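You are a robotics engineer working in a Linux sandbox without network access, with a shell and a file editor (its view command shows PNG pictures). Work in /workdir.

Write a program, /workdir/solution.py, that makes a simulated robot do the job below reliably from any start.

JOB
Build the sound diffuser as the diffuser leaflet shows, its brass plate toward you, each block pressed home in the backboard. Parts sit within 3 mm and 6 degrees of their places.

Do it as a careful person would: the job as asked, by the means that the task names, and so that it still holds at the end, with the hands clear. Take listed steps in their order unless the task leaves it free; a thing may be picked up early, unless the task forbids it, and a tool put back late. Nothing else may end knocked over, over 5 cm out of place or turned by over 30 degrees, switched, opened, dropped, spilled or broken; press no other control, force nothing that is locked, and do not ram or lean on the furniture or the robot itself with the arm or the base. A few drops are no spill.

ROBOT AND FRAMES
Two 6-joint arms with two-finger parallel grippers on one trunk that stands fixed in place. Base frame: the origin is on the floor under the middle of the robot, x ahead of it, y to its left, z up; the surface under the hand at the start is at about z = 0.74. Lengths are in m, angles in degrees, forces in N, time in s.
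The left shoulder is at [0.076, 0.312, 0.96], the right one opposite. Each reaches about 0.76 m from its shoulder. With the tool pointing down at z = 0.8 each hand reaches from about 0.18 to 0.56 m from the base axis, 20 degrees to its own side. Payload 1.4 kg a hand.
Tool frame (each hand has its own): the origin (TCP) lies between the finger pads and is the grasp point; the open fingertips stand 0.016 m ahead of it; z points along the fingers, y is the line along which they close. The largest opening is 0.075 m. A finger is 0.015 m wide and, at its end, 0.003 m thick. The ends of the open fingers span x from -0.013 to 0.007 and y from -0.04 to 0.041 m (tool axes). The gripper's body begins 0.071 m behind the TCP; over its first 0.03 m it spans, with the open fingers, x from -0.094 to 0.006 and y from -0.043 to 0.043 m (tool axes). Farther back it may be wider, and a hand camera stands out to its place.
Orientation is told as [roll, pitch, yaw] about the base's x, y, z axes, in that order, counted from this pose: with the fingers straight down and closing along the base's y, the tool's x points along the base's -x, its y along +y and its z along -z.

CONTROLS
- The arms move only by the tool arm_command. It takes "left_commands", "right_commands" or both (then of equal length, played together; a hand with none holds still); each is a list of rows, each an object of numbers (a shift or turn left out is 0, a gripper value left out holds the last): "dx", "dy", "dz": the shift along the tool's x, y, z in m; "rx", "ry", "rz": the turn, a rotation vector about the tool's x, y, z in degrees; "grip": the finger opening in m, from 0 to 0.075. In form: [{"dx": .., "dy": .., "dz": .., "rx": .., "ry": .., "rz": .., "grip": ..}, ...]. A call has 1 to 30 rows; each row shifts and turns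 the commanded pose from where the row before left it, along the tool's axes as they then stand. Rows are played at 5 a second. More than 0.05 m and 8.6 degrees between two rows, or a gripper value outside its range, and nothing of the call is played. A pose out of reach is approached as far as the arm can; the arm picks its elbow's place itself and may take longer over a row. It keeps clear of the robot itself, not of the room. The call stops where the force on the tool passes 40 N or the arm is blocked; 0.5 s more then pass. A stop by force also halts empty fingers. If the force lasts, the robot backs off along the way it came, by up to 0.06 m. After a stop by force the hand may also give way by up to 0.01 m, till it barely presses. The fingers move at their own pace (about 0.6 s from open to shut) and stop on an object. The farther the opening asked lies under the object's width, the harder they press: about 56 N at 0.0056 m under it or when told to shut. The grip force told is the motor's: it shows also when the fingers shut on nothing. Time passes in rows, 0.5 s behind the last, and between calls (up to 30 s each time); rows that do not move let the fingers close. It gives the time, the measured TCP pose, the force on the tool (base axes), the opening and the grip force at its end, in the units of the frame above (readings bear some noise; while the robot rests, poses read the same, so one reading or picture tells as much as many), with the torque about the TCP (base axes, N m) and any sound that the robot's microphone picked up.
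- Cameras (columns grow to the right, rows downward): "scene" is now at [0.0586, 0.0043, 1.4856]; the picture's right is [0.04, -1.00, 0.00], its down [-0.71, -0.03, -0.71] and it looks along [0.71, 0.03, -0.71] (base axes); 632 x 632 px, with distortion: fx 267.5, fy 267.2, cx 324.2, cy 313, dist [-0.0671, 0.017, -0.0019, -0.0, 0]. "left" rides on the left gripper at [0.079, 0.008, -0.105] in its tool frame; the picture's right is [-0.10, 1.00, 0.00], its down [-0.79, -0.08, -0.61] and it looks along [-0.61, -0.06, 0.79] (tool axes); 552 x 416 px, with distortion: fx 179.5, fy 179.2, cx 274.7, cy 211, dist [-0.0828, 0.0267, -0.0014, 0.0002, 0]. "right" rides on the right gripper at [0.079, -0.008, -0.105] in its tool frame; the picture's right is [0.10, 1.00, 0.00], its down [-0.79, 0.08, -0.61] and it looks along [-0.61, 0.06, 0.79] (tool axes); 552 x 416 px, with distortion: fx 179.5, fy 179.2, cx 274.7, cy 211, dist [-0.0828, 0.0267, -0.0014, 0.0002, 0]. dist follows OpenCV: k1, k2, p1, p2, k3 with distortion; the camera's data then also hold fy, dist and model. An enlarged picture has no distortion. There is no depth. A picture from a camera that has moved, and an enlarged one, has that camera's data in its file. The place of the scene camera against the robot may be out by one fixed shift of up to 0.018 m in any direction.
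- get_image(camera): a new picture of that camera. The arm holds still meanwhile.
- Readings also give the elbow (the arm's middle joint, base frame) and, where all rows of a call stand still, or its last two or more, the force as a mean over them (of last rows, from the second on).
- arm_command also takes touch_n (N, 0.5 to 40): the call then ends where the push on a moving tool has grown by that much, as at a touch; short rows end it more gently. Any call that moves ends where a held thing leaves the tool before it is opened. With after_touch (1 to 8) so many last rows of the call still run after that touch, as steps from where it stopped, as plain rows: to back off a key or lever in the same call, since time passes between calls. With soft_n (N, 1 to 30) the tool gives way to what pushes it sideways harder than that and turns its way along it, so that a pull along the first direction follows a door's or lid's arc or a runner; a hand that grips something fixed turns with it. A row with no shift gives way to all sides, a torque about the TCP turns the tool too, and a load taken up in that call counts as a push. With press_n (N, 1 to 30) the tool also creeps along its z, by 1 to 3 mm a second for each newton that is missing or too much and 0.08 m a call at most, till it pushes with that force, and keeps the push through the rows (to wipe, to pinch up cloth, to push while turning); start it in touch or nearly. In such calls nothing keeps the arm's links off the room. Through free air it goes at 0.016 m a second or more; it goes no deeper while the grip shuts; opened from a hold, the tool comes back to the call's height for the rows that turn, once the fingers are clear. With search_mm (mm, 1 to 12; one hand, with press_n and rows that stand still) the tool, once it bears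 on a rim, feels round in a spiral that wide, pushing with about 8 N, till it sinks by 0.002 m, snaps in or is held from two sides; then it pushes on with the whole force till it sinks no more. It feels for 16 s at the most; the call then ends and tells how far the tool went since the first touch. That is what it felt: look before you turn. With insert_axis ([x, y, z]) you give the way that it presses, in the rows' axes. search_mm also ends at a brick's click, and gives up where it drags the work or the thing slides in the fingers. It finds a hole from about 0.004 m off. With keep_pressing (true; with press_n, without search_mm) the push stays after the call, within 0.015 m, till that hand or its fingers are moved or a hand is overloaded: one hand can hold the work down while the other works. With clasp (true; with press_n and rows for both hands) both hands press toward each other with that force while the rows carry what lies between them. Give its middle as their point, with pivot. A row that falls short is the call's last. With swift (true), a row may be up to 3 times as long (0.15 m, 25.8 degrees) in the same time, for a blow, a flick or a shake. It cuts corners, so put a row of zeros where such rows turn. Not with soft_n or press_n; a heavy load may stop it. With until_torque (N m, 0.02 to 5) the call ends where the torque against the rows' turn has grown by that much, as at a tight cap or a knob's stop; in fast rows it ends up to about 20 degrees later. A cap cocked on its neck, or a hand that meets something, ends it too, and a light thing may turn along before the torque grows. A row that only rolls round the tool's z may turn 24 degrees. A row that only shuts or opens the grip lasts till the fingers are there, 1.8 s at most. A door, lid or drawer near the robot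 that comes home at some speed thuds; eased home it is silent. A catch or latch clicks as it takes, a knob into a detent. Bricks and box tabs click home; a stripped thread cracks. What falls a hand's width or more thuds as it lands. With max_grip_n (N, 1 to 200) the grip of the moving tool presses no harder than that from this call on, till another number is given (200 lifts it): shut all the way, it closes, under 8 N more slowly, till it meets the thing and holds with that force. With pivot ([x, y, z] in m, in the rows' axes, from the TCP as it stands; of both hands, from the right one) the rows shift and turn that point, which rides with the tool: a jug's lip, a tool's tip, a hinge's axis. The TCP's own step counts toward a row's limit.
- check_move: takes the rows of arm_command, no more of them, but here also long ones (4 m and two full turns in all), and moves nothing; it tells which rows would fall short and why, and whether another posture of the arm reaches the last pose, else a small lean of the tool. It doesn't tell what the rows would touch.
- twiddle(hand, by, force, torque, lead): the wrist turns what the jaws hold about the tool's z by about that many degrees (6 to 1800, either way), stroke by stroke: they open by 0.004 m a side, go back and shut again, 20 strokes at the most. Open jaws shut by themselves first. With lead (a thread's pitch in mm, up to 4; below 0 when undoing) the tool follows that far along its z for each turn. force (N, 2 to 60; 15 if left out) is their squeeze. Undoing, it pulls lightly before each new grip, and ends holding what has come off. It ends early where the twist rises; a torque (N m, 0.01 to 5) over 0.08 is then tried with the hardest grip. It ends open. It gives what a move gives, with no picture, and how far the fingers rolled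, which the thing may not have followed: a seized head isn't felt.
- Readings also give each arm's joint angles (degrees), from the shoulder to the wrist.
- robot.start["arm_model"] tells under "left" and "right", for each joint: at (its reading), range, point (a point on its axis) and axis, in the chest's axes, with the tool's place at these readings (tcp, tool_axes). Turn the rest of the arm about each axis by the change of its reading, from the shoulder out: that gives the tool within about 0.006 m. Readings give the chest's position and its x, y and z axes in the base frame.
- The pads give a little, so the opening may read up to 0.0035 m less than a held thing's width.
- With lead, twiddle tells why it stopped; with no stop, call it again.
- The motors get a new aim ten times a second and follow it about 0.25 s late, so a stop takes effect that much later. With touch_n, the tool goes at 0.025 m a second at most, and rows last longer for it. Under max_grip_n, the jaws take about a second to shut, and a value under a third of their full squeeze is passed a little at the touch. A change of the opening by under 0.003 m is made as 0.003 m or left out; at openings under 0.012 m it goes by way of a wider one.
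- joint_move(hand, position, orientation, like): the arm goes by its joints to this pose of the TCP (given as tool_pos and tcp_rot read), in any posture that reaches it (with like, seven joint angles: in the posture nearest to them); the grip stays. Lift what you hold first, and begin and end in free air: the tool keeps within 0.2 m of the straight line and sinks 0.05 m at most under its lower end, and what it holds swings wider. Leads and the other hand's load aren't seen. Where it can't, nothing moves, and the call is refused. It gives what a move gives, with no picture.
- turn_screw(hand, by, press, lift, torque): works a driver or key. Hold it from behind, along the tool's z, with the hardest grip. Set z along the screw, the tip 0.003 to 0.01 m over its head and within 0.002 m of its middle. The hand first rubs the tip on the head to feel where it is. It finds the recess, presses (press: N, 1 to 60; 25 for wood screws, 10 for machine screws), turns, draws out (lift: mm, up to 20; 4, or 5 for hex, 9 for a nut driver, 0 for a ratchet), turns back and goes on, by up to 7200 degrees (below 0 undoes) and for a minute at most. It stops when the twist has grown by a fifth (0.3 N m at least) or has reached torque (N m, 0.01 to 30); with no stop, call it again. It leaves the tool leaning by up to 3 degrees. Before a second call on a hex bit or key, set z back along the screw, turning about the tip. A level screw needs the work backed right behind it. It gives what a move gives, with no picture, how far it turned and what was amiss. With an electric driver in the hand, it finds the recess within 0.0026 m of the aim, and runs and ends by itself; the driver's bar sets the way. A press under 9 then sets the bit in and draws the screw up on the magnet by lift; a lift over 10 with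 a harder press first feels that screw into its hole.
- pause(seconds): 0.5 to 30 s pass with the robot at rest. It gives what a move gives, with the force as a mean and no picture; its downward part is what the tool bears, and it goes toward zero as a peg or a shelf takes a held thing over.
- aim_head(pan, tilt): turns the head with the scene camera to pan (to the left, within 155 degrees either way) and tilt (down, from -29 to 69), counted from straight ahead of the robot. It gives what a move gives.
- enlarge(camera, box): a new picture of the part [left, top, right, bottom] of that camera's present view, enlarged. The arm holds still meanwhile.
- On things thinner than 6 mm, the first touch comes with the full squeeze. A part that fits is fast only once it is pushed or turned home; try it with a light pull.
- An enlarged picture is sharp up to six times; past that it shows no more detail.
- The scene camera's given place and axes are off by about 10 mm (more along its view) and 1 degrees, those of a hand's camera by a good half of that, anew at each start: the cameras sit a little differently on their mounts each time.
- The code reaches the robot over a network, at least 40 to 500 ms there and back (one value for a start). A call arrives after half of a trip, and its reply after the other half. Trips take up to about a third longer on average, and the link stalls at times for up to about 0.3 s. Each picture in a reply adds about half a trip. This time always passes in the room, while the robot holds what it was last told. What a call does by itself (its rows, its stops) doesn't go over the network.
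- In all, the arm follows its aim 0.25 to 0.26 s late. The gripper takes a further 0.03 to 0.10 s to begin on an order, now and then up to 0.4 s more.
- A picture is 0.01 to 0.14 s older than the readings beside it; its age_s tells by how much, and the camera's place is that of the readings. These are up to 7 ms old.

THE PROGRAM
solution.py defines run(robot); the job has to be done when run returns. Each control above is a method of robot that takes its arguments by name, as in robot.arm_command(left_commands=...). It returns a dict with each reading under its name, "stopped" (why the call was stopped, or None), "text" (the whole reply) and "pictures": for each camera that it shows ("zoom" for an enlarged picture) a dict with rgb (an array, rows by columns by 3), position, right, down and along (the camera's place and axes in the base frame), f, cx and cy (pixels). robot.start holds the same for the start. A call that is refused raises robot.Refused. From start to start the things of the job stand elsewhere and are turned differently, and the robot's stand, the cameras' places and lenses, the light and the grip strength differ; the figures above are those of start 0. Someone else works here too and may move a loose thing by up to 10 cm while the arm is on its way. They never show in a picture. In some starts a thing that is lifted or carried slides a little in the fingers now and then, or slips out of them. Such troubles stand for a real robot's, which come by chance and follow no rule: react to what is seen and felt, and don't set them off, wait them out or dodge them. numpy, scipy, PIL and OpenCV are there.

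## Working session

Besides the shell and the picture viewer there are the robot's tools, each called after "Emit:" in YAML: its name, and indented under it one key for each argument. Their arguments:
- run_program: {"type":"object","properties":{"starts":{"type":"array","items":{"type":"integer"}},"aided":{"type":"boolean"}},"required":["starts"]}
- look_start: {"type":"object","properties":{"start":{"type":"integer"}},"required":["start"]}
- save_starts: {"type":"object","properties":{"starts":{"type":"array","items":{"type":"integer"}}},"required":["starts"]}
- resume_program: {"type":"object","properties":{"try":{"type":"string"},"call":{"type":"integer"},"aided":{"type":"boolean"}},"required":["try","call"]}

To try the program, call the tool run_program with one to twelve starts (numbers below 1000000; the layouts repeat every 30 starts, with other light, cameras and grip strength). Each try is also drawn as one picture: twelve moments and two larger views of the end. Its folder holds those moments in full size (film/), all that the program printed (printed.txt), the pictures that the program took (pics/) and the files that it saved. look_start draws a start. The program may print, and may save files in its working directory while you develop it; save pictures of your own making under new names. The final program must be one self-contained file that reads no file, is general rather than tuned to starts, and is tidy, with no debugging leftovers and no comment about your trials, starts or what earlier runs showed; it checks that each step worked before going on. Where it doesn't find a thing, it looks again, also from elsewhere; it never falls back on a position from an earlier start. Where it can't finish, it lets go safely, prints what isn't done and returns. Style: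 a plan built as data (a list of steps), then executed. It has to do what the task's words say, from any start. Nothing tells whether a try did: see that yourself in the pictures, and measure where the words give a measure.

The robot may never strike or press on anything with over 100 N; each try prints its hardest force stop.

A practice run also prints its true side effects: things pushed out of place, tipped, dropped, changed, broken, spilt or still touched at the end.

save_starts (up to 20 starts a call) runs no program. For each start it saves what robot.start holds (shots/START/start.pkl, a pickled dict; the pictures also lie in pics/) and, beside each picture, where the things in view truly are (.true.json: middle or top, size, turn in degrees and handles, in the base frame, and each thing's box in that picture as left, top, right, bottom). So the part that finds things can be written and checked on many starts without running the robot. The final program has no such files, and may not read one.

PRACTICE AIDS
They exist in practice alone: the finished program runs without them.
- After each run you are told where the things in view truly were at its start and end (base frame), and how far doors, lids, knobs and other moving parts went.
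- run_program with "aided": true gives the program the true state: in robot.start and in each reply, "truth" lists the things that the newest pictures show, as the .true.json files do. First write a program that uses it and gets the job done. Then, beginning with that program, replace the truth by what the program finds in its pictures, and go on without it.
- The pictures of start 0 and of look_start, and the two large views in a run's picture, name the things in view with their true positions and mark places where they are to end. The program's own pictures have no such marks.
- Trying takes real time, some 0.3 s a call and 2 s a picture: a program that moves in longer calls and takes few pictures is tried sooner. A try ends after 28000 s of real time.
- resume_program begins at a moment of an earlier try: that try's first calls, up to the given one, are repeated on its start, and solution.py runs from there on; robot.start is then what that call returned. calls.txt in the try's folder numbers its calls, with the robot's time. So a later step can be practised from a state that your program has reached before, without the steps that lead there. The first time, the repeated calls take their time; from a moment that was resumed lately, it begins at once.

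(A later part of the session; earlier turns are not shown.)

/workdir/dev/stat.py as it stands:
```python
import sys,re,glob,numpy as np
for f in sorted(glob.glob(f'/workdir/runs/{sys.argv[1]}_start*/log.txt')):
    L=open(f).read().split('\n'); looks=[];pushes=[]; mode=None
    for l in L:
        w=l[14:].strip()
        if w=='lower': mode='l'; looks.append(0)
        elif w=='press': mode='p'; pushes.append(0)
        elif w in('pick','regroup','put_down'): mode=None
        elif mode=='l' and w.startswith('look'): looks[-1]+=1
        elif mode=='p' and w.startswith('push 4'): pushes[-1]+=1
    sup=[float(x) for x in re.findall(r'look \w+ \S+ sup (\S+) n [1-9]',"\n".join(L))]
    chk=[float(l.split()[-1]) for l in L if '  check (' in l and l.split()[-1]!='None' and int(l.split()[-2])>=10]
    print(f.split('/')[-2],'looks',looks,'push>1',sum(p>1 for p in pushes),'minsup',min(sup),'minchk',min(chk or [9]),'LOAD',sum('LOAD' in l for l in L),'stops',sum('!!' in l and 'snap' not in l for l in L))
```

Emit:
run_program:
  starts: [129,130,131,132,133,134,135,136,137,138,139,140]

```text
start 129: the program ran to its end; ended at 530 s after 360 calls; force stops 0; side effects: none; picture: runs/045_start129/film.png
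truly, at the start (base frame, m): short block middle [0.45, 0.22, 0.768], turned -93.0 degrees; tall block middle [0.61, -0.29, 0.793], turned -93.0 degrees; medium block middle [0.53, -0.215, 0.781], turned -91.0 degrees; tall block middle [0.51, 0.295, 0.793], turned -90.0 degrees; short block middle [0.45, -0.215, 0.768], turned -89.0 degrees; medium block middle [0.45, 0.145, 0.781], turned -83.0 degrees; extra tall block middle [0.53, 0.22, 0.806], turned -86.0 degrees; short block middle [0.53, 0.145, 0.768], turned -88.0 degrees; extra tall block middle [0.51, -0.365, 0.806], turned -83.0 degrees; tall block middle [0.45, -0.29, 0.793], turned -94.0 degrees; short block middle [0.61, 0.145, 0.768], turned -95.0 degrees; extra tall block middle [0.61, 0.22, 0.806], turned -88.0 degrees; medium block middle [0.61, -0.215, 0.781], turned -96.0 degrees; tall block middle [0.53, -0.29, 0.793], turned -97.0 degrees; diffuser backboard middle [0.52, -0.035, 0.761], turned -90.0 degrees; diffuser tray middle [0.56, -0.035, 0.751], turned -90.0 degrees
truly, at the end (base frame, m): short block middle [0.476, 0.049, 0.779], turned -89.0 degrees; tall block middle [0.476, 0.007, 0.804], turned -90.0 degrees; medium block middle [0.476, -0.035, 0.791], turned -90.0 degrees; tall block middle [0.56, 0.049, 0.804], turned -90.0 degrees; short block middle [0.477, -0.119, 0.779], turned -90.0 degrees; medium block middle [0.518, 0.049, 0.791], turned -90.0 degrees; extra tall block middle [0.518, 0.007, 0.816], turned -89.0 degrees; short block middle [0.519, -0.077, 0.779], turned -89.0 degrees; extra tall block middle [0.519, -0.119, 0.816], turned -90.0 degrees; tall block middle [0.561, -0.119, 0.804], turned -90.0 degrees; short block middle [0.56, 0.007, 0.779], turned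 -90.0 degrees; extra tall block middle [0.56, -0.035, 0.816], turned -89.0 degrees; medium block middle [0.561, -0.077, 0.791], turned -90.0 degrees; tall block middle [0.477, -0.077, 0.804], turned -90.0 degrees; reel deck zero button middle [0.258, 0.625, 0.894], slid to -0.0 (shut 0.0, open 0.002); reel deck stop button middle [0.216, 0.625, 0.894], slid to -0.0 (shut 0.0, open 0.002)
truly, parts that move: reel deck zero button slides from 0 (shut) to 2 (open) mm: -0 at the start, -0 to -0 on the way, -0 at the end; reel deck stop button slides from 0 (shut) to 2 (open) mm: -0 at the start, -0 to -0 on the way, -0 at the end
The diffuser is built.

start 130: the program ran to its end; ended at 846 s after 477 calls; force stops 0; side effects: none; picture: runs/045_start130/film.png
truly, at the start (base frame, m): short block middle [0.45, 0.22, 0.768], turned -93.0 degrees; tall block middle [0.61, -0.29, 0.793], turned -93.0 degrees; medium block middle [0.53, -0.215, 0.781], turned -91.0 degrees; tall block middle [0.51, 0.295, 0.793], turned -90.0 degrees; short block middle [0.45, -0.215, 0.768], turned -89.0 degrees; medium block middle [0.45, 0.145, 0.781], turned -83.0 degrees; extra tall block middle [0.53, 0.22, 0.806], turned -86.0 degrees; short block middle [0.53, 0.145, 0.768], turned -88.0 degrees; extra tall block middle [0.51, -0.365, 0.806], turned -83.0 degrees; tall block middle [0.45, -0.29, 0.793], turned -94.0 degrees; short block middle [0.61, 0.145, 0.768], turned -95.0 degrees; extra tall block middle [0.61, 0.22, 0.806], turned -88.0 degrees; medium block middle [0.61, -0.215, 0.781], turned -96.0 degrees; tall block middle [0.53, -0.29, 0.793], turned -97.0 degrees; diffuser backboard middle [0.52, -0.035, 0.761], turned -90.0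 degrees; diffuser tray middle [0.56, -0.035, 0.751], turned -90.0 degrees
truly, at the end (base frame, m): short block middle [0.476, -0.119, 0.779], turned -91.0 degrees; tall block middle [0.477, -0.077, 0.804], turned -91.0 degrees; medium block middle [0.477, -0.035, 0.791], turned -91.0 degrees; tall block middle [0.561, 0.049, 0.804], turned -90.0 degrees; short block middle [0.519, -0.077, 0.779], turned -91.0 degrees; medium block middle [0.519, 0.049, 0.791], turned -90.0 degrees; extra tall block middle [0.561, -0.035, 0.816], turned -90.0 degrees; short block middle [0.477, 0.049, 0.779], turned -90.0 degrees; extra tall block middle [0.518, -0.119, 0.816], turned -90.0 degrees; tall block middle [0.56, -0.119, 0.804], turned -91.0 degrees; short block middle [0.561, 0.007, 0.779], turned -90.0 degrees; extra tall block middle [0.519, 0.007, 0.816], turned -89.0 degrees; medium block middle [0.561, -0.077, 0.791], turned -90.0 degrees; tall block middle [0.477, 0.007, 0.804], turned -91.0 degrees; reel deck zero button middle [0.258, 0.625, 0.894], slid to -0.0 (shut 0.0, open 0.002); reel deck stop button middle [0.216, 0.625, 0.894], slid to -0.0 (shut 0.0, open 0.002)
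truly, parts that move: reel deck stop button slides from 0 (shut) to 2 (open) mm: -0 at the start, -0 to -0 on the way, -0 at the end; reel deck play button slides from 0 (shut) to 2 (open) mm: -0 at the start, -0 to -0 on the way, -0 at the end; reel deck zero button slides from 0 (shut) to 2 (open) mm: -0 at the start, -0 to -0 on the way, -0 at the end
Seat the short block of row 2, column 4: the short block has slipped out of the left hand
Seat the short block of row 2, column 4: the fingers did not get hold of the short block
Seat the short block of row 2, column 4: the extra tall block has slipped out of the left hand
Seat the short block of row 3, column 5: the short block is not where it was
The diffuser is built.

start 131: the program ran to its end; ended at 699 s after 438 calls; force stops 0; side effects: none; picture: runs/045_start131/film.png
truly, at the start (base frame, m): short block middle [0.45, 0.22, 0.768], turned -93.0 degrees; tall block middle [0.61, -0.29, 0.793], turned -93.0 degrees; medium block middle [0.53, -0.215, 0.781], turned -91.0 degrees; tall block middle [0.51, 0.295, 0.793], turned -90.0 degrees; short block middle [0.45, -0.215, 0.768], turned -89.0 degrees; medium block middle [0.45, 0.145, 0.781], turned -83.0 degrees; extra tall block middle [0.53, 0.22, 0.806], turned -86.0 degrees; short block middle [0.53, 0.145, 0.768], turned -88.0 degrees; extra tall block middle [0.51, -0.365, 0.806], turned -83.0 degrees; tall block middle [0.45, -0.29, 0.793], turned -94.0 degrees; short block middle [0.61, 0.145, 0.768], turned -95.0 degrees; extra tall block middle [0.61, 0.22, 0.806], turned -88.0 degrees; medium block middle [0.61, -0.215, 0.781], turned -96.0 degrees; tall block middle [0.53, -0.29, 0.793], turned -97.0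 degrees; reel deck zero button middle [0.258, 0.625, 0.894], slid to -0.0 (shut 0.0, open 0.002); reel deck stop button middle [0.216, 0.625, 0.894], slid to -0.0 (shut 0.0, open 0.002)
truly, at the end (base frame, m): short block middle [0.56, 0.007, 0.779], turned -90.0 degrees; tall block middle [0.561, -0.119, 0.804], turned -90.0 degrees; medium block middle [0.476, -0.035, 0.791], turned -90.0 degrees; tall block middle [0.56, 0.049, 0.804], turned -90.0 degrees; short block middle [0.477, -0.119, 0.779], turned -90.0 degrees; medium block middle [0.518, 0.049, 0.791], turned -90.0 degrees; extra tall block middle [0.56, -0.035, 0.816], turned 0.0 degrees; short block middle [0.476, 0.049, 0.779], turned -90.0 degrees; extra tall block middle [0.519, -0.119, 0.816], turned -90.0 degrees; tall block middle [0.476, 0.007, 0.804], turned -90.0 degrees; short block middle [0.518, -0.077, 0.779], turned -89.0 degrees; extra tall block middle [0.518, 0.007, 0.816], turned -89.0 degrees; medium block middle [0.56, -0.077, 0.791], turned -90.0 degrees; tall block middle [0.476, -0.077, 0.804], turned -90.0 degrees; reel deck zero button middle [0.258, 0.625, 0.894], slid to -0.0 (shut 0.0, open 0.002); reel deck stop button middle [0.216, 0.625, 0.894], slid to -0.0 (shut 0.0, open 0.002)
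truly, parts that move: reel deck zero button slides from 0 (shut) to 2 (open) mm: -0 at the start, -0 to -0 on the way, -0 at the end; reel deck stop button slides from 0 (shut) to 2 (open) mm: -0 at the start, -0 to -0 on the way, -0 at the end
Seat the short block of row 1, column 2: the short block has slipped out of the left hand
Seat the extra tall block of row 1, column 3: the extra tall block has slipped out of the left hand
The diffuser is built.

start 132: the program ran to its end; ended at 478 s after 353 calls; force stops 0; side effects: none; picture: runs/045_start132/film.png
truly, at the start (base frame, m): short block middle [0.45, 0.22, 0.768], turned -93.0 degrees; tall block middle [0.61, -0.29, 0.793], turned -93.0 degrees; medium block middle [0.53, -0.215, 0.781], turned -91.0 degrees; tall block middle [0.51, 0.295, 0.793], turned -90.0 degrees; short block middle [0.45, -0.215, 0.768], turned -89.0 degrees; medium block middle [0.45, 0.145, 0.781], turned -83.0 degrees; extra tall block middle [0.53, 0.22, 0.806], turned -86.0 degrees; short block middle [0.53, 0.145, 0.768], turned -88.0 degrees; extra tall block middle [0.51, -0.365, 0.806], turned -83.0 degrees; tall block middle [0.45, -0.29, 0.793], turned -94.0 degrees; short block middle [0.61, 0.145, 0.768], turned -95.0 degrees; extra tall block middle [0.61, 0.22, 0.806], turned -88.0 degrees; medium block middle [0.61, -0.215, 0.781], turned -96.0 degrees; tall block middle [0.53, -0.29, 0.793], turned -97.0 degrees; reel deck zero button middle [0.258, 0.625, 0.894], slid to -0.0 (shut 0.0, open 0.002); reel deck stop button middle [0.216, 0.625, 0.894], slid to -0.0 (shut 0.0, open 0.002)
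truly, at the end (base frame, m): short block middle [0.476, 0.049, 0.779], turned -90.0 degrees; tall block middle [0.477, 0.007, 0.804], turned -90.0 degrees; medium block middle [0.477, -0.035, 0.791], turned -90.0 degrees; tall block middle [0.56, 0.049, 0.804], turned -90.0 degrees; short block middle [0.477, -0.119, 0.779], turned -90.0 degrees; medium block middle [0.518, 0.049, 0.791], turned -90.0 degrees; extra tall block middle [0.561, -0.035, 0.816], turned -89.0 degrees; short block middle [0.519, -0.077, 0.779], turned -89.0 degrees; extra tall block middle [0.519, -0.119, 0.816], turned -90.0 degrees; tall block middle [0.561, -0.119, 0.804], turned -90.0 degrees; extra tall block middle [0.519, 0.007, 0.816], turned -89.0 degrees; medium block middle [0.561, -0.077, 0.791], turned -90.0 degrees; tall block middle [0.477, -0.077, 0.804], turned -90.0 degrees; reel deck zero button middle [0.258, 0.625, 0.894], slid to -0.0 (shut 0.0, open 0.002); reel deck stop button middle [0.216, 0.625, 0.894], slid to -0.0 (shut 0.0, open 0.002); reel deck play button middle [0.174, 0.625, 0.894], slid to -0.0 (shut 0.0, open 0.002)
truly, parts that move: reel deck zero button slides from 0 (shut) to 2 (open) mm: -0 at the start, -0 to -0 on the way, -0 at the end; reel deck stop button slides from 0 (shut) to 2 (open) mm: -0 at the start, -0 to -0 on the way, -0 at the end; reel deck play button slides from 0 (shut) to 2 (open) mm: -0 at the start, -0 to -0 on the way, -0 at the end
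The diffuser is built.

start 133: the program ran to its end; ended at 652 s after 363 calls; force stops 0; side effects: none; picture: runs/045_start133/film.png
truly, at the start (base frame, m): short block middle [0.45, 0.22, 0.768], turned -93.0 degrees; tall block middle [0.61, -0.29, 0.793], turned -93.0 degrees; medium block middle [0.53, -0.215, 0.781], turned -91.0 degrees; tall block middle [0.51, 0.295, 0.793], turned -90.0 degrees; short block middle [0.45, -0.215, 0.768], turned -89.0 degrees; medium block middle [0.45, 0.145, 0.781], turned -83.0 degrees; extra tall block middle [0.53, 0.22, 0.806], turned -86.0 degrees; short block middle [0.53, 0.145, 0.768], turned -88.0 degrees; extra tall block middle [0.51, -0.365, 0.806], turned -83.0 degrees; tall block middle [0.45, -0.29, 0.793], turned -94.0 degrees; short block middle [0.61, 0.145, 0.768], turned -95.0 degrees; extra tall block middle [0.61, 0.22, 0.806], turned -88.0 degrees; medium block middle [0.61, -0.215, 0.781], turned -96.0 degrees; tall block middle [0.53, -0.29, 0.793], turned -97.0 degrees; diffuser backboard middle [0.52, -0.035, 0.761], turned -90.0 degrees; diffuser tray middle [0.56, -0.035, 0.751], turned -90.0 degrees
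truly, at the end (base frame, m): short block middle [0.52, -0.077, 0.779], turned -89.0 degrees; tall block middle [0.478, 0.007, 0.804], turned -90.0 degrees; medium block middle [0.478, -0.035, 0.791], turned -90.0 degrees; tall block middle [0.561, 0.049, 0.804], turned -90.0 degrees; short block middle [0.478, -0.119, 0.779], turned -90.0 degrees; medium block middle [0.519, 0.049, 0.791], turned -90.0 degrees; extra tall block middle [0.562, -0.035, 0.816], turned -90.0 degrees; short block middle [0.477, 0.049, 0.779], turned -90.0 degrees; extra tall block middle [0.52, -0.119, 0.816], turned -90.0 degrees; tall block middle [0.562, -0.119, 0.804], turned -90.0 degrees; short block middle [0.562, 0.007, 0.779], turned -90.0 degrees; extra tall block middle [0.52, 0.007, 0.816], turned -89.0 degrees; medium block middle [0.562, -0.077, 0.791], turned -90.0 degrees; tall block middle [0.478, -0.077, 0.804], turned -90.0 degrees; reel deck zero button middle [0.258, 0.625, 0.894], slid to -0.0 (shut 0.0, open 0.002); reel deck stop button middle [0.216, 0.625, 0.894], slid to -0.0 (shut 0.0, open 0.002)
truly, parts that move: reel deck play button slides from 0 (shut) to 2 (open) mm: -0 at the start, -0 to -0 on the way, -0 at the end; reel deck wind button slides from 0 (shut) to 2 (open) mm: -0 at the start, -0 to -0 on the way, -0 at the end; reel deck zero button slides from 0 (shut) to 2 (open) mm: -0 at the start, -0 to -0 on the way, -0 at the end; reel deck stop button slides from 0 (shut) to 2 (open) mm: -0 at the start, -0 to -0 on the way, -0 at the end
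The diffuser is built.

start 134: the program ran to its end; ended at 587 s after 375 calls; force stops 0; side effects: none; picture: runs/045_start134/film.png
truly, at the start (base frame, m): short block middle [0.45, 0.22, 0.768], turned -93.0 degrees; tall block middle [0.61, -0.29, 0.793], turned -93.0 degrees; medium block middle [0.53, -0.215, 0.781], turned -91.0 degrees; tall block middle [0.51, 0.295, 0.793], turned -90.0 degrees; short block middle [0.45, -0.215, 0.768], turned -89.0 degrees; medium block middle [0.45, 0.145, 0.781], turned -83.0 degrees; extra tall block middle [0.53, 0.22, 0.806], turned -86.0 degrees; short block middle [0.53, 0.145, 0.768], turned -88.0 degrees; extra tall block middle [0.51, -0.365, 0.806], turned -83.0 degrees; tall block middle [0.45, -0.29, 0.793], turned -94.0 degrees; short block middle [0.61, 0.145, 0.768], turned -95.0 degrees; extra tall block middle [0.61, 0.22, 0.806], turned -88.0 degrees; medium block middle [0.61, -0.215, 0.781], turned -96.0 degrees; tall block middle [0.53, -0.29, 0.793], turned -97.0 degrees; reel deck zero button middle [0.258, 0.625, 0.894], slid to -0.0 (shut 0.0, open 0.002); reel deck stop button middle [0.216, 0.625, 0.894], slid to -0.0 (shut 0.0, open 0.002)
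truly, at the end (base frame, m): short block middle [0.519, -0.077, 0.779], turned -89.0 degrees; tall block middle [0.477, 0.007, 0.804], turned -90.0 degrees; medium block middle [0.477, -0.035, 0.791], turned -90.0 degrees; tall block middle [0.561, 0.049, 0.804], turned -89.0 degrees; short block middle [0.477, -0.119, 0.779], turned -90.0 degrees; medium block middle [0.519, 0.049, 0.791], turned -90.0 degrees; extra tall block middle [0.561, -0.035, 0.816], turned -89.0 degrees; short block middle [0.477, 0.049, 0.779], turned -90.0 degrees; extra tall block middle [0.519, -0.119, 0.816], turned -90.0 degrees; tall block middle [0.477, -0.077, 0.804], turned -90.0 degrees; extra tall block middle [0.519, 0.007, 0.816], turned -89.0 degrees; medium block middle [0.561, -0.077, 0.791], turned -90.0 degrees; tall block middle [0.561, -0.119, 0.804], turned -90.0 degrees; reel deck zero button middle [0.258, 0.625, 0.894], slid to -0.0 (shut 0.0, open 0.002); reel deck stop button middle [0.216, 0.625, 0.894], slid to -0.0 (shut 0.0, open 0.002); reel deck play button middle [0.174, 0.625, 0.894], slid to -0.0 (shut 0.0, open 0.002)
truly, parts that move: reel deck zero button slides from 0 (shut) to 2 (open) mm: -0 at the start, -0 to -0 on the way, -0 at the end; reel deck stop button slides from 0 (shut) to 2 (open) mm: -0 at the start, -0 to -0 on the way, -0 at the end; reel deck play button slides from 0 (shut) to 2 (open) mm: -0 at the start, -0 to -0 on the way, -0 at the end
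Seat the short block of row 2, column 4: the short block is not where it was
The diffuser is built.

start 135: the program ran to its end; ended at 678 s after 384 calls; force stops 0; side effects: none; picture: runs/045_start135/film.png
truly, at the start (base frame, m): short block middle [0.45, 0.22, 0.768], turned -93.0 degrees; tall block middle [0.61, -0.29, 0.793], turned -93.0 degrees; medium block middle [0.53, -0.215, 0.781], turned -91.0 degrees; tall block middle [0.51, 0.295, 0.793], turned -90.0 degrees; short block middle [0.45, -0.215, 0.768], turned -89.0 degrees; medium block middle [0.45, 0.145, 0.781], turned -83.0 degrees; extra tall block middle [0.53, 0.22, 0.806], turned -86.0 degrees; short block middle [0.53, 0.145, 0.768], turned -88.0 degrees; extra tall block middle [0.51, -0.365, 0.806], turned -83.0 degrees; tall block middle [0.45, -0.29, 0.793], turned -94.0 degrees; short block middle [0.61, 0.145, 0.768], turned -95.0 degrees; extra tall block middle [0.61, 0.22, 0.806], turned -88.0 degrees; medium block middle [0.61, -0.215, 0.781], turned -96.0 degrees; tall block middle [0.53, -0.29, 0.793], turned -97.0 degrees; reel deck zero button middle [0.258, 0.625, 0.894], slid to -0.0 (shut 0.0, open 0.002); reel deck stop button middle [0.216, 0.625, 0.894], slid to -0.0 (shut 0.0, open 0.002)
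truly, at the end (base frame, m): short block middle [0.477, 0.049, 0.779], turned -90.0 degrees; tall block middle [0.56, -0.12, 0.804], turned -91.0 degrees; medium block middle [0.476, -0.035, 0.791], turned -90.0 degrees; tall block middle [0.561, 0.048, 0.804], turned -90.0 degrees; short block middle [0.476, -0.119, 0.779], turned -90.0 degrees; medium block middle [0.519, 0.048, 0.791], turned -90.0 degrees; extra tall block middle [0.56, -0.036, 0.816], turned -90.0 degrees; short block middle [0.518, -0.078, 0.779], turned -90.0 degrees; extra tall block middle [0.518, -0.12, 0.816], turned -90.0 degrees; tall block middle [0.476, 0.007, 0.804], turned -91.0 degrees; extra tall block middle [0.518, 0.006, 0.816], turned -89.0 degrees; medium block middle [0.56, -0.078, 0.791], turned -90.0 degrees; tall block middle [0.476, -0.077, 0.804], turned -91.0 degrees; reel deck zero button middle [0.258, 0.625, 0.894], slid to -0.0 (shut 0.0, open 0.002); reel deck stop button middle [0.216, 0.625, 0.894], slid to -0.0 (shut 0.0, open 0.002); reel deck play button middle [0.174, 0.625, 0.894], slid to -0.0 (shut 0.0, open 0.002)
truly, parts that move: reel deck zero button slides from 0 (shut) to 2 (open) mm: -0 at the start, -0 to -0 on the way, -0 at the end; reel deck stop button slides from 0 (shut) to 2 (open) mm: -0 at the start, -0 to -0 on the way, -0 at the end; reel deck play button slides from 0 (shut) to 2 (open) mm: -0 at the start, -0 to -0 on the way, -0 at the end
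The diffuser is built.

start 136: the program ran to its end; ended at 603 s after 376 calls; force stops 0; side effects: none; picture: runs/045_start136/film.png
truly, at the start (base frame, m): short block middle [0.45, 0.22, 0.768], turned -93.0 degrees; tall block middle [0.61, -0.29, 0.793], turned -93.0 degrees; medium block middle [0.53, -0.215, 0.781], turned -91.0 degrees; tall block middle [0.51, 0.295, 0.793], turned -90.0 degrees; short block middle [0.45, -0.215, 0.768], turned -89.0 degrees; medium block middle [0.45, 0.145, 0.781], turned -83.0 degrees; extra tall block middle [0.53, 0.22, 0.806], turned -86.0 degrees; short block middle [0.53, 0.145, 0.768], turned -88.0 degrees; extra tall block middle [0.51, -0.365, 0.806], turned -83.0 degrees; tall block middle [0.45, -0.29, 0.793], turned -94.0 degrees; short block middle [0.61, 0.145, 0.768], turned -95.0 degrees; extra tall block middle [0.61, 0.22, 0.806], turned -88.0 degrees; medium block middle [0.61, -0.215, 0.781], turned -96.0 degrees; tall block middle [0.53, -0.29, 0.793], turned -97.0 degrees; diffuser backboard middle [0.52, -0.035, 0.761], turned -90.0 degrees; diffuser tray middle [0.56, -0.035, 0.751], turned -90.0 degrees
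truly, at the end (base frame, m): short block middle [0.519, -0.077, 0.779], turned -90.0 degrees; tall block middle [0.477, 0.007, 0.804], turned -90.0 degrees; medium block middle [0.477, -0.035, 0.791], turned -90.0 degrees; tall block middle [0.561, 0.049, 0.804], turned -90.0 degrees; short block middle [0.477, -0.119, 0.779], turned -90.0 degrees; medium block middle [0.519, 0.049, 0.791], turned -90.0 degrees; extra tall block middle [0.519, 0.007, 0.816], turned -89.0 degrees; short block middle [0.477, 0.049, 0.779], turned -90.0 degrees; extra tall block middle [0.519, -0.119, 0.816], turned -90.0 degrees; tall block middle [0.561, -0.119, 0.804], turned -91.0 degrees; short block middle [0.561, 0.007, 0.779], turned -90.0 degrees; extra tall block middle [0.561, -0.035, 0.816], turned -90.0 degrees; medium block middle [0.561, -0.077, 0.791], turned -90.0 degrees; tall block middle [0.477, -0.077, 0.804], turned -91.0 degrees
Seat the medium block of row 3, column 3: the medium block has slipped out of the right hand
The diffuser is built.

start 137: the program ran to its end; ended at 509 s after 362 calls; force stops 0; side effects: none; picture: runs/045_start137/film.png
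truly, at the start (base frame, m): short block middle [0.45, 0.22, 0.768], turned -93.0 degrees; tall block middle [0.61, -0.29, 0.793], turned -93.0 degrees; medium block middle [0.53, -0.215, 0.781], turned -91.0 degrees; tall block middle [0.51, 0.295, 0.793], turned -90.0 degrees; short block middle [0.45, -0.215, 0.768], turned -89.0 degrees; medium block middle [0.45, 0.145, 0.781], turned -83.0 degrees; extra tall block middle [0.53, 0.22, 0.806], turned -86.0 degrees; short block middle [0.53, 0.145, 0.768], turned -88.0 degrees; extra tall block middle [0.51, -0.365, 0.806], turned -83.0 degrees; tall block middle [0.45, -0.29, 0.793], turned -94.0 degrees; short block middle [0.61, 0.145, 0.768], turned -95.0 degrees; extra tall block middle [0.61, 0.22, 0.806], turned -88.0 degrees; medium block middle [0.61, -0.215, 0.781], turned -96.0 degrees; tall block middle [0.53, -0.29, 0.793], turned -97.0 degrees; reel deck zero button middle [0.258, 0.625, 0.894], slid to -0.0 (shut 0.0, open 0.002); reel deck stop button middle [0.216, 0.625, 0.894], slid to -0.0 (shut 0.0, open 0.002)
truly, at the end (base frame, m): short block middle [0.478, 0.049, 0.779], turned -89.0 degrees; tall block middle [0.562, -0.119, 0.804], turned -90.0 degrees; medium block middle [0.478, -0.035, 0.791], turned -90.0 degrees; tall block middle [0.562, 0.049, 0.804], turned -90.0 degrees; short block middle [0.478, -0.119, 0.779], turned -90.0 degrees; medium block middle [0.52, 0.049, 0.791], turned -89.0 degrees; extra tall block middle [0.52, 0.007, 0.816], turned -89.0 degrees; short block middle [0.52, -0.077, 0.779], turned -89.0 degrees; extra tall block middle [0.52, -0.119, 0.816], turned -90.0 degrees; tall block middle [0.478, 0.007, 0.804], turned -90.0 degrees; extra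 tall block middle [0.562, -0.035, 0.816], turned -89.0 degrees; medium block middle [0.562, -0.077, 0.791], turned -90.0 degrees; tall block middle [0.478, -0.077, 0.804], turned -90.0 degrees; reel deck zero button middle [0.258, 0.625, 0.894], slid to -0.0 (shut 0.0, open 0.002); reel deck stop button middle [0.216, 0.625, 0.894], slid to -0.0 (shut 0.0, open 0.002); reel deck play button middle [0.174, 0.625, 0.894], slid to -0.0 (shut 0.0, open 0.002)
truly, parts that move: reel deck zero button slides from 0 (shut) to 2 (open) mm: -0 at the start, -0 to -0 on the way, -0 at the end; reel deck stop button slides from 0 (shut) to 2 (open) mm: -0 at the start, -0 to -0 on the way, -0 at the end; reel deck play button slides from 0 (shut) to 2 (open) mm: -0 at the start, -0 to -0 on the way, -0 at the end
The diffuser is built.

start 138: the program ran to its end; ended at 594 s after 399 calls; force stops 0; side effects: none; picture: runs/045_start138/film.png
truly, at the start (base frame, m): short block middle [0.45, 0.22, 0.768], turned -93.0 degrees; tall block middle [0.61, -0.29, 0.793], turned -93.0 degrees; medium block middle [0.53, -0.215, 0.781], turned -91.0 degrees; tall block middle [0.51, 0.295, 0.793], turned -90.0 degrees; short block middle [0.45, -0.215, 0.768], turned -89.0 degrees; medium block middle [0.45, 0.145, 0.781], turned -83.0 degrees; extra tall block middle [0.53, 0.22, 0.806], turned -86.0 degrees; short block middle [0.53, 0.145, 0.768], turned -88.0 degrees; extra tall block middle [0.51, -0.365, 0.806], turned -83.0 degrees; tall block middle [0.45, -0.29, 0.793], turned -94.0 degrees; short block middle [0.61, 0.145, 0.768], turned -95.0 degrees; extra tall block middle [0.61, 0.22, 0.806], turned -88.0 degrees; medium block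 middle [0.61, -0.215, 0.781], turned -96.0 degrees; tall block middle [0.53, -0.29, 0.793], turned -97.0 degrees; diffuser backboard middle [0.52, -0.035, 0.761], turned -90.0 degrees; diffuser tray middle [0.56, -0.035, 0.751], turned -90.0 degrees
truly, at the end (base frame, m): short block middle [0.56, 0.008, 0.779], turned -90.0 degrees; tall block middle [0.476, 0.008, 0.804], turned -90.0 degrees; medium block middle [0.476, -0.034, 0.791], turned -90.0 degrees; tall block middle [0.559, 0.05, 0.804], turned -90.0 degrees; short block middle [0.476, -0.118, 0.779], turned -90.0 degrees; medium block middle [0.517, 0.05, 0.791], turned -90.0 degrees; extra tall block middle [0.518, 0.008, 0.816], turned -89.0 degrees; short block middle [0.475, 0.05, 0.779], turned -90.0 degrees; extra tall block middle [0.518, -0.118, 0.816], turned -90.0 degrees; tall block middle [0.56, -0.118, 0.804], turned -90.0 degrees; short block middle [0.518, -0.076, 0.779], turned -89.0 degrees; extra tall block middle [0.56, -0.034, 0.816], turned -89.0 degrees; medium block middle [0.56, -0.076, 0.791], turned -90.0 degrees; tall block middle [0.476, -0.076, 0.804], turned -90.0 degrees
Seat the medium block of row 2, column 1: the medium block has slipped out of the left hand
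The diffuser is built.

start 139: the program ran to its end; ended at 619 s after 362 calls; force stops 0; side effects: none; picture: runs/045_start139/film.png
truly, at the start (base frame, m): short block middle [0.45, 0.22, 0.768], turned -93.0 degrees; tall block middle [0.61, -0.29, 0.793], turned -93.0 degrees; medium block middle [0.53, -0.215, 0.781], turned -91.0 degrees; tall block middle [0.51, 0.295, 0.793], turned -90.0 degrees; short block middle [0.45, -0.215, 0.768], turned -89.0 degrees; medium block middle [0.45, 0.145, 0.781], turned -83.0 degrees; extra tall block middle [0.53, 0.22, 0.806], turned -86.0 degrees; short block middle [0.53, 0.145, 0.768], turned -88.0 degrees; extra tall block middle [0.51, -0.365, 0.806], turned -83.0 degrees; tall block middle [0.45, -0.29, 0.793], turned -94.0 degrees; short block middle [0.61, 0.145, 0.768], turned -95.0 degrees; extra tall block middle [0.61, 0.22, 0.806], turned -88.0 degrees; medium block middle [0.61, -0.215, 0.781], turned -96.0 degrees; tall block middle [0.53, -0.29, 0.793], turned -97.0 degrees; reel deck zero button middle [0.258, 0.625, 0.894], slid to -0.0 (shut 0.0, open 0.002); reel deck stop button middle [0.216, 0.625, 0.894], slid to -0.0 (shut 0.0, open 0.002)
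truly, at the end (base frame, m): short block middle [0.478, 0.049, 0.779], turned -89.0 degrees; tall block middle [0.478, -0.077, 0.804], turned -90.0 degrees; medium block middle [0.478, -0.035, 0.791], turned -90.0 degrees; tall block middle [0.562, 0.049, 0.804], turned -90.0 degrees; short block middle [0.478, -0.119, 0.779], turned -90.0 degrees; medium block middle [0.52, 0.049, 0.791], turned -90.0 degrees; extra tall block middle [0.52, 0.007, 0.816], turned -89.0 degrees; short block middle [0.52, -0.077, 0.779], turned -89.0 degrees; extra tall block middle [0.52, -0.119, 0.816], turned -90.0 degrees; tall block middle [0.478, 0.007, 0.804], turned -90.0 degrees; extra tall block middle [0.562, -0.035, 0.816], turned -90.0 degrees; medium block middle [0.562, -0.077, 0.791], turned -90.0 degrees; tall block middle [0.562, -0.119, 0.804], turned -90.0 degrees; reel deck zero button middle [0.258, 0.625, 0.894], slid to -0.0 (shut 0.0, open 0.002); reel deck stop button middle [0.216, 0.625, 0.894], slid to -0.0 (shut 0.0, open 0.002); reel deck play button middle [0.174, 0.625, 0.894], slid to -0.0 (shut 0.0, open 0.002)
truly, parts that move: reel deck zero button slides from 0 (shut) to 2 (open) mm: -0 at the start, -0 to -0 on the way, -0 at the end; reel deck stop button slides from 0 (shut) to 2 (open) mm: -0 at the start, -0 to -0 on the way, -0 at the end; reel deck play button slides from 0 (shut) to 2 (open) mm: -0 at the start, -0 to -0 on the way, -0 at the end
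The diffuser is built.

start 140: the program ran to its end; ended at 627 s after 360 calls; force stops 0; side effects: none; picture: runs/045_start140/film.png
truly, at the start (base frame, m): short block middle [0.45, 0.22, 0.768], turned -93.0 degrees; tall block middle [0.61, -0.29, 0.793], turned -93.0 degrees; medium block middle [0.53, -0.215, 0.781], turned -91.0 degrees; tall block middle [0.51, 0.295, 0.793], turned -90.0 degrees; short block middle [0.45, -0.215, 0.768], turned -89.0 degrees; medium block middle [0.45, 0.145, 0.781], turned -83.0 degrees; extra tall block middle [0.53, 0.22, 0.806], turned -86.0 degrees; short block middle [0.53, 0.145, 0.768], turned -88.0 degrees; extra tall block middle [0.51, -0.365, 0.806], turned -83.0 degrees; tall block middle [0.45, -0.29, 0.793], turned -94.0 degrees; short block middle [0.61, 0.145, 0.768], turned -95.0 degrees; extra tall block middle [0.61, 0.22, 0.806], turned -88.0 degrees; medium block middle [0.61, -0.215, 0.781], turned -96.0 degrees; tall block middle [0.53, -0.29, 0.793], turned -97.0 degrees; reel deck zero button middle [0.258, 0.625, 0.894], slid to -0.0 (shut 0.0, open 0.002); reel deck stop button middle [0.216, 0.625, 0.894], slid to -0.0 (shut 0.0, open 0.002)
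truly, at the end (base frame, m): short block middle [0.518, -0.077, 0.779], turned -89.0 degrees; tall block middle [0.476, -0.077, 0.804], turned -90.0 degrees; medium block middle [0.476, -0.035, 0.791], turned -90.0 degrees; tall block middle [0.559, 0.05, 0.804], turned -89.0 degrees; short block middle [0.476, -0.119, 0.779], turned -90.0 degrees; medium block middle [0.517, 0.049, 0.791], turned -89.0 degrees; extra tall block middle [0.517, 0.007, 0.816], turned -88.0 degrees; short block middle [0.475, 0.049, 0.779], turned -90.0 degrees; extra tall block middle [0.518, -0.119, 0.816], turned -90.0 degrees; tall block middle [0.475, 0.007, 0.804], turned -90.0 degrees; extra tall block middle [0.56, -0.034, 0.816], turned -89.0 degrees; medium block middle [0.56, -0.076, 0.791], turned -90.0 degrees; tall block middle [0.56, -0.118, 0.804], turned -90.0 degrees; reel deck zero button middle [0.258, 0.625, 0.894], slid to -0.0 (shut 0.0, open 0.002); reel deck stop button middle [0.216, 0.625, 0.894], slid to -0.0 (shut 0.0, open 0.002); reel deck play button middle [0.174, 0.625, 0.894], slid to -0.0 (shut 0.0, open 0.002)
truly, parts that move: reel deck zero button slides from 0 (shut) to 2 (open) mm: -0 at the start, -0 to -0 on the way, -0 at the end; reel deck stop button slides from 0 (shut) to 2 (open) mm: -0 at the start, -0 to -0 on the way, -0 at the end; reel deck play button slides from 0 (shut) to 2 (open) mm: -0 at the start, -0 to -0 on the way, -0 at the end
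The diffuser is built.
```

```bash
cd /workdir; python3 dev/stat.py 045; grep -n "PRINT\|!! [^a]\|stopped\|choose\|examine\|survey\|put at\|place_for" runs/045_start130/log.txt | sed -E 's/ +/ /g' | cut -c1-230 | head -40
```

```text
045_start129 looks [3, 3, 3, 5, 5, 6, 5, 7, 7, 7, 7, 7, 11, 9] push>1 0 minsup 0.83 minchk 0.82 LOAD 0 stops 0
045_start130 looks [3, 0, 3, 3, 5, 6, 6, 5, 7, 7, 7, 9, 7, 11, 10] push>1 0 minsup 0.81 minchk 0.5 LOAD 1 stops 2
045_start131 looks [0, 3, 3, 3, 5, 6, 7, 5, 7, 6, 7, 7, 0, 6, 11, 9] push>1 0 minsup 0.78 minchk 0.8 LOAD 1 stops 2
045_start132 looks [3, 3, 3, 5, 5, 5, 5, 8, 7, 7, 7, 7, 10, 9] push>1 0 minsup 0.79 minchk 0.77 LOAD 0 stops 0
045_start133 looks [5, 3, 3, 5, 5, 5, 5, 7, 7, 8, 7, 7, 11, 9] push>1 0 minsup 0.78 minchk 0.51 LOAD 0 stops 0
045_start134 looks [3, 3, 3, 5, 6, 6, 5, 7, 7, 7, 7, 8, 11, 9] push>1 1 minsup 0.76 minchk 0.66 LOAD 1 stops 0
045_start135 looks [4, 5, 3, 5, 6, 7, 5, 7, 7, 7, 8, 8, 10, 10] push>1 0 minsup 0.75 minchk 0.78 LOAD 0 stops 0
045_start136 looks [3, 3, 3, 5, 5, 5, 0, 5, 8, 7, 7, 7, 6, 12, 10] push>1 0 minsup 0.78 minchk 0.83 LOAD 0 stops 0
045_start137 looks [3, 5, 3, 5, 4, 6, 5, 7, 8, 8, 7, 7, 11, 9] push>1 0 minsup 0.81 minchk 0.83 LOAD 0 stops 0
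045_start138 looks [3, 3, 3, 5, 5, 0, 5, 5, 7, 7, 7, 7, 10, 12, 9] push>1 2 minsup 0.79 minchk 0.81 LOAD 0 stops 1
045_start139 looks [3, 3, 3, 5, 6, 5, 5, 7, 7, 7, 7, 7, 11, 10] push>1 0 minsup 0.81 minchk 0.76 LOAD 0 stops 0
045_start140 looks [3, 3, 3, 5, 5, 5, 7, 7, 7, 7, 6, 6, 11, 9] push>1 0 minsup 0.81 minchk 0.67 LOAD 0 stops 0
4:[ 7 5.3] survey 7.1s board [520.2 -52. 772. ] -0.4 [('t', 450, -309, 762, -5), ('e', 534, 205, 762, 3), ('e', 613, 204, 762, 1), ('e', 510, -385, 762, 5), ('m', 453, 131, 762, 7), ('t', 530, -309, 762, 82), ('s', 532, 131, 762, 
16:[ 17 31.0] choose ('short', (0, 1)) 0.3s left ('s', 612, 129, 762, -2) yaw -2 slant 35 z [0.57, -0.02, -0.82] tib [-5. 0. 23.] open 0.052 cost 5.4 near None
39:[ 34 65.4] choose ('short', (1, 3)) 0.2s left ('s', 453, 205, 762, -1) yaw -1 slant 40 z [0.64, -0.02, -0.77] tib [-5. 0. 23.] open 0.052 cost 5.7 near None
50:[ 43 79.0] !! arm_command [] stopped in row 1: the held thing left the tool; the commande
51:[ 43 79.0] PRINT Seat the short block of row 2, column 4: the short block has slipped out of the left hand
56:[ 48 83.2] survey 4.0s board [520. -51.8 772. ] -0.4 [('t', 449, -308, 762, -5), ('e', 532, 203, 762, 4), ('e', 612, 203, 762, 2), ('e', 510, -384, 762, 5), ('m', 452, 128, 762, 6), ('t', 530, -308, 762, 82), ('s', 532, 128, 76
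61:[ 50 91.2] examine 1.5s ('s', 'FALLEN', [499, 202, 770], [0.99, 0.13, 0.0]) -> [('s', 'FALLEN', [498, 200, 770], [0.99, 0.12, 0.0])] 
62:[ 50 91.2] choose ('short', (1, 3)) 1.1s left ('s', 'FALLEN', [498, 200, 770], [0.99, 0.12, 0.0]) yaw 7 slant 25 z [0.42, 0.05, -0.91] tib [-6.3 0. 9.5] open 0.055999999999999994 cost 10.3 near -0.09
72:[ 58 104.8] PRINT Seat the short block of row 2, column 4: the fingers did not get hold of the short block
77:[ 63 109.9] survey 4.2s board [520.1 -51.8 772. ] -0.3 [('t', 449, -308, 762, -5), ('e', 533, 203, 762, 3), ('e', 611, 203, 762, 2), ('e', 510, -384, 762, 5), ('m', 452, 128, 762, 6), ('t', 530, -308, 762, 82), ('s', 532, 128, 
82:[ 65 118.0] examine 1.7s ('s', 'FALLEN', [499, 202, 770], [0.99, 0.13, 0.0]) -> [('s', 'FALLEN', [498, 200, 770], [0.99, 0.11, 0.0])] 
83:[ 65 118.0] choose ('short', (1, 3)) 13.7s left ('e', 533, 204, 762, 3) yaw 3 slant 25 z [0.42, 0.02, -0.91] tib [-3. 0. 93.8] open 0.055999999999999994 cost 1.5 near 0.45
92:[ 71 141.7] place_for 0.1s ('e', 364, 433, 752, 0) yaw 0 slant 25 z [0.42, 0.0, -0.91] cost 0.3
94:[ 73 146.9] !! arm_command [] stopped in row 12: the held thing left the tool; the command
95:[ 73 146.9] PRINT Seat the short block of row 2, column 4: the extra tall block has slipped out of the left hand
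100:[ 78 150.3] survey 4.6s board [520.1 -51.8 772. ] -0.4 [('t', 449, -308, 762, -5), ('e', 611, 203, 762, 2), ('e', 510, -384, 762, 5), ('m', 452, 128, 762, 7), ('t', 530, -308, 762, 82), ('s', 532, 128, 762, 1), ('t', 609, -308
105:[ 80 157.8] examine 1.6s ('e', 'FALLEN', [325, 341, 760], [-0.99, 0.1, 0.0]) -> [('e', 'FALLEN', [325, 336, 760], [-1.0, 0.09, 0.0])] 
106:[ 80 157.8] choose ('short', (1, 3)) 1.4s left ('s', 'FALLEN', [499, 200, 770], [0.99, 0.12, 0.0]) yaw 7 slant 5 z [0.09, 0.01, -1.0] tib [-7. 0. 11.9] open 0.055999999999999994 cost 14.5 near -0.09
115:[ 86 172.2] place_for 6.0s ('s', 'FALLEN', [363, 253, 760], [1.0, 0.0, 0.0]) yaw -0 slant 5 z [0.09, 0.0, -1.0] cost 7.9
121:[ 92 187.8] put at ('s', 'FALLEN', [363, 253, 760], [1.0, 0.0, 0.0])
126:[ 95 190.7] examine 1.5s ('s', 'FALLEN', [363, 253, 760], [1.0, 0.0, 0.0]) -> [('s', 'FALLEN', [366, 252, 760], [1.0, -0.01, 0.0])] 
127:[ 95 190.7] choose ('short', (1, 3)) 1.7s left ('s', 'FALLEN', [366, 252, 760], [1.0, -0.01, 0.0]) yaw -1 slant 15 z [-0.26, 0.0, -0.97] tib [-6.8 0. 14.3] open 0.055999999999999994 cost 7.3 near -0.09
136:[ 101 202.9] place_for 0.2s ('s', 360, -107, 752, 0) yaw -0 slant 57 z [0.84, -0.0, -0.54] cost 6.6
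142:[ 107 214.1] put at ('s', 360, -107, 752, 0)
148:[ 111 223.2] examine 1.5s ('s', 360, -107, 752, 0) -> [('s', 365, -105, 752, 0)] 
149:[ 111 223.2] choose ('short', (1, 3)) 0.2s right ('s', 450, -232, 762, 0) yaw -0 slant 30 z [0.5, -0.0, -0.87] tib [-5. 0. 23.] open 0.052 cost 1.8 near None
171:[ 128 254.8] choose ('short', (2, 0)) 0.2s left ('s', 532, 129, 762, 1) yaw 1 slant 25 z [0.42, 0.01, -0.91] tib [-5. 0. 23.] open 0.052 cost 1.1 near None
194:[ 146 284.8] choose ('short', (2, 4)) 0.1s right ('s', 365, -105, 752, 0) yaw 0 slant 20 z [0.34, 0.0, -0.94] tib [-5. 0. 23.] open 0.052 cost 0.8 near None
201:[ 152 296.1] PRINT Seat the short block of row 3, column 5: the short block is not where it was
206:[ 157 303.0] survey 4.3s board [519.9 -51.7 772. ] -0.6 [('t', 451, -308, 762, -5), ('e', 613, 204, 762, 0), ('e', 509, -382, 762, 6), ('m', 453, 130, 762, 8), ('t', 531, -308, 762, 83), ('t', 609, -308, 762, -5), ('m', 610, -
211:[ 159 312.3] examine 1.6s ('s', 337, -10, 752, 3) -> [('s', 338, -10, 752, 3)] 
212:[ 159 312.3] choose ('short', (2, 4)) 0.1s right ('s', 338, -10, 752, 3) yaw 3 slant 20 z [0.34, 0.02, -0.94] tib [-5. 0. 23.] open 0.052 cost 0.8 near None
239:[ 181 353.8] choose ('medium', (0, 3)) 0.3s right ('m', 609, -233, 762, -8) yaw -8 slant 30 z [0.5, -0.07, -0.87] tib [-5. 0. 40.] open 0.052 cost 0.3 near None
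269:[ 206 397.1] choose ('medium', (1, 0)) 0.3s left ('m', 453, 130, 762, 8) yaw 8 slant 25 z [0.42, 0.06, -0.91] tib [-5. 0. 40.] open 0.052 cost -0.6 near None
299:[ 231 437.1] choose ('medium', (2, 2)) 0.2s right ('m', 530, -232, 762, -2) yaw -2 slant 20 z [0.34, -0.01, -0.94] tib [-5. 0. 40.] open 0.052 cost -1.0 near None
326:[ 253 471.6] choose ('tall', (0, 0)) 0.4s left ('t', 513, 279, 762, -1) yaw -1 slant 35 z [0.57, -0.01, -0.82] tib [-5. 0. 65.] open 0.052 cost 1.7 near None
358:[ 280 519.0] choose ('tall', (0, 4)) 0.4s right ('t', 450, -307, 762, -5) yaw -5 slant 30 z [0.5, -0.04, -0.87] tib [-5. 0. 73.] open 0.052 cost 1.0 near None
390:[ 307 565.0] choose ('tall', (2, 1)) 0.3s right ('t', 530, -307, 762, 83) yaw -7 slant 30 z [0.5, -0.06, -0.87] tib [-5. 0. 73.] open 0.052 cost 1.0 near None
421:[ 333 607.5] choose ('tall', (2, 3)) 0.2s right ('t', 609, -307, 762, -4) yaw -4 slant 30 z [0.5, -0.04, -0.87] tib [-5. 0. 73.] open 0.052 cost 0.9 near None
456:[ 363 651.3] choose ('extra tall', (0, 2)) 4.2s left ('e', 'FALLEN', [325, 335, 760], [-1.0, 0.09, 0.0]) yaw -5 slant 55 z [0.82, -0.07, -0.57] tib [ 4. 0. 18.2] open 0.055999999999999994 cost 9.0 near -0.05
```

```bash
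cd /workdir; sed -n 62,76p runs/045_start130/log.txt | sed -E 's/ +/ /g' | cut -c1-200;  sed -n 106,116p runs/045_start130/log.txt | sed -E 's/ +/ /g' | cut -c1-200
```

```text
[ 50 91.2] choose ('short', (1, 3)) 1.1s left ('s', 'FALLEN', [498, 200, 770], [0.99, 0.12, 0.0]) yaw 7 slant 25 z [0.42, 0.05, -0.91] tib [-6.3 0. 9.5] open 0.055999999999999994 cost 10.3 near -0.09
[ 50 91.2] pick
[ 51 95.8] move left 1 to [495.3 199.3 897. ] miss [-3.2 -1.2 -2.5] F [-3.2 0.9 -0.6] gap 0.056 
[ 52 95.8] look left 0.2s sup 0.94 n 360 err [ -7.5 -14.6 2. ] [-0.3 0. -0.3] low [] 
[ 53 98.4] move left 1 to [495.3 199.6 815.4] miss [-1.6 -0.8 -1.4] F [ 0.4 -0.2 0.1] gap 0.056 
[ 54 98.4] look left 0.3s sup 0.88 n 354 err [ -7.2 -15.2 1.8] [-0.1 -0.2 -0.1] low [('extra tall block', 13, 0.23)] 
[ 55 101.0] move left 1 to [496.5 199.3 777. ] miss [ 6.4 -3.7 8.5] F [-0.7 1.2 3.9] gap 0.056 
[ 56 102.2] move left 1 to [496.5 199.3 776. ] miss [ 9.8 -3.5 9.7] F [-1.1 -0.2 3.4] gap 0.056 
[ 57 103.6] move left 1 to [496.5 199.3 776. ] miss [ 9.5 -2.6 9.4] F [-2. -0.7 6.8] gap 0.056 
[ 58 104.8] move left 1 to [496.5 199.3 776. ] miss [ 9.5 -2.5 9.4] F [-0.3 -1. 6.6] gap 0.056 
[ 58 104.8] PRINT Seat the short block of row 2, column 4: the fingers did not get hold of the short block
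[ 58 104.8] regroup
[ 59 106.8] move left 1 to [506. 196.8 894.4] miss [ 3.3 -0.6 -1.4] F [ 0.1 0.5 -0.3] gap 0.056 
[ 60 109.9] move left 4 to [ 300. 400. 1000.] miss [-0.6 -1.1 0.6] F [-0.1 -0.3 -1.5] gap 0.056 
[ 63 109.9] find_loose 3.9s [('s', 'FALLEN', [499, 202, 770], [0.99, 0.13, 0.0])]
[ 80 157.8] choose ('short', (1, 3)) 1.4s left ('s', 'FALLEN', [499, 200, 770], [0.99, 0.12, 0.0]) yaw 7 slant 5 z [0.09, 0.01, -1.0] tib [-7. 0. 11.9] open 0.055999999999999994 cost 14.5 near -0.09
[ 80 157.8] pick
[ 81 164.4] move left 3 to [498.1 199.7 897. ] miss [-3.3 -0.4 -0. ] F [-3.6 0.6 -1.1] gap 0.0562 
[ 82 164.4] look left 0.2s sup 0.93 n 315 err [ -4.6 -12.5 3.2] [-0. 0. 0.1] low [] 
[ 83 168.0] move left 1 to [493.4 200.3 815.4] miss [ 2.3 0.6 -1.1] F [-0.1 0. 0.5] gap 0.0562 
[ 84 168.0] look left 0.2s sup 0.92 n 314 err [ -4.3 -11.7 2.2] [ 0.2 -0.2 0.4] low [] 
[ 85 170.4] move left 1 to [493.5 199.9 777.7] miss [2. 0.7 0.5] F [ 0.4 -0.5 1.5] gap 0.0562 
[ 86 172.2] grip 0.0 0.039 53.3 F [1.1 0.4 3.1]
[ 86 172.2] put_down
[ 86 172.2] place_for 6.0s ('s', 'FALLEN', [363, 253, 760], [1.0, 0.0, 0.0]) yaw -0 slant 5 z [0.09, 0.0, -1.0] cost 7.9
[ 87 179.7] move left 1 to [495.9 200.6 819.6] miss [ 0.9 -0.1 3.3] F [ 0.5 0. -0.2] gap 0.039 held off [ 2.9 167.3 43. ] rot [-2.5 89.5 2.3] tcp-in-block [-7.8 0. 14.3]
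```

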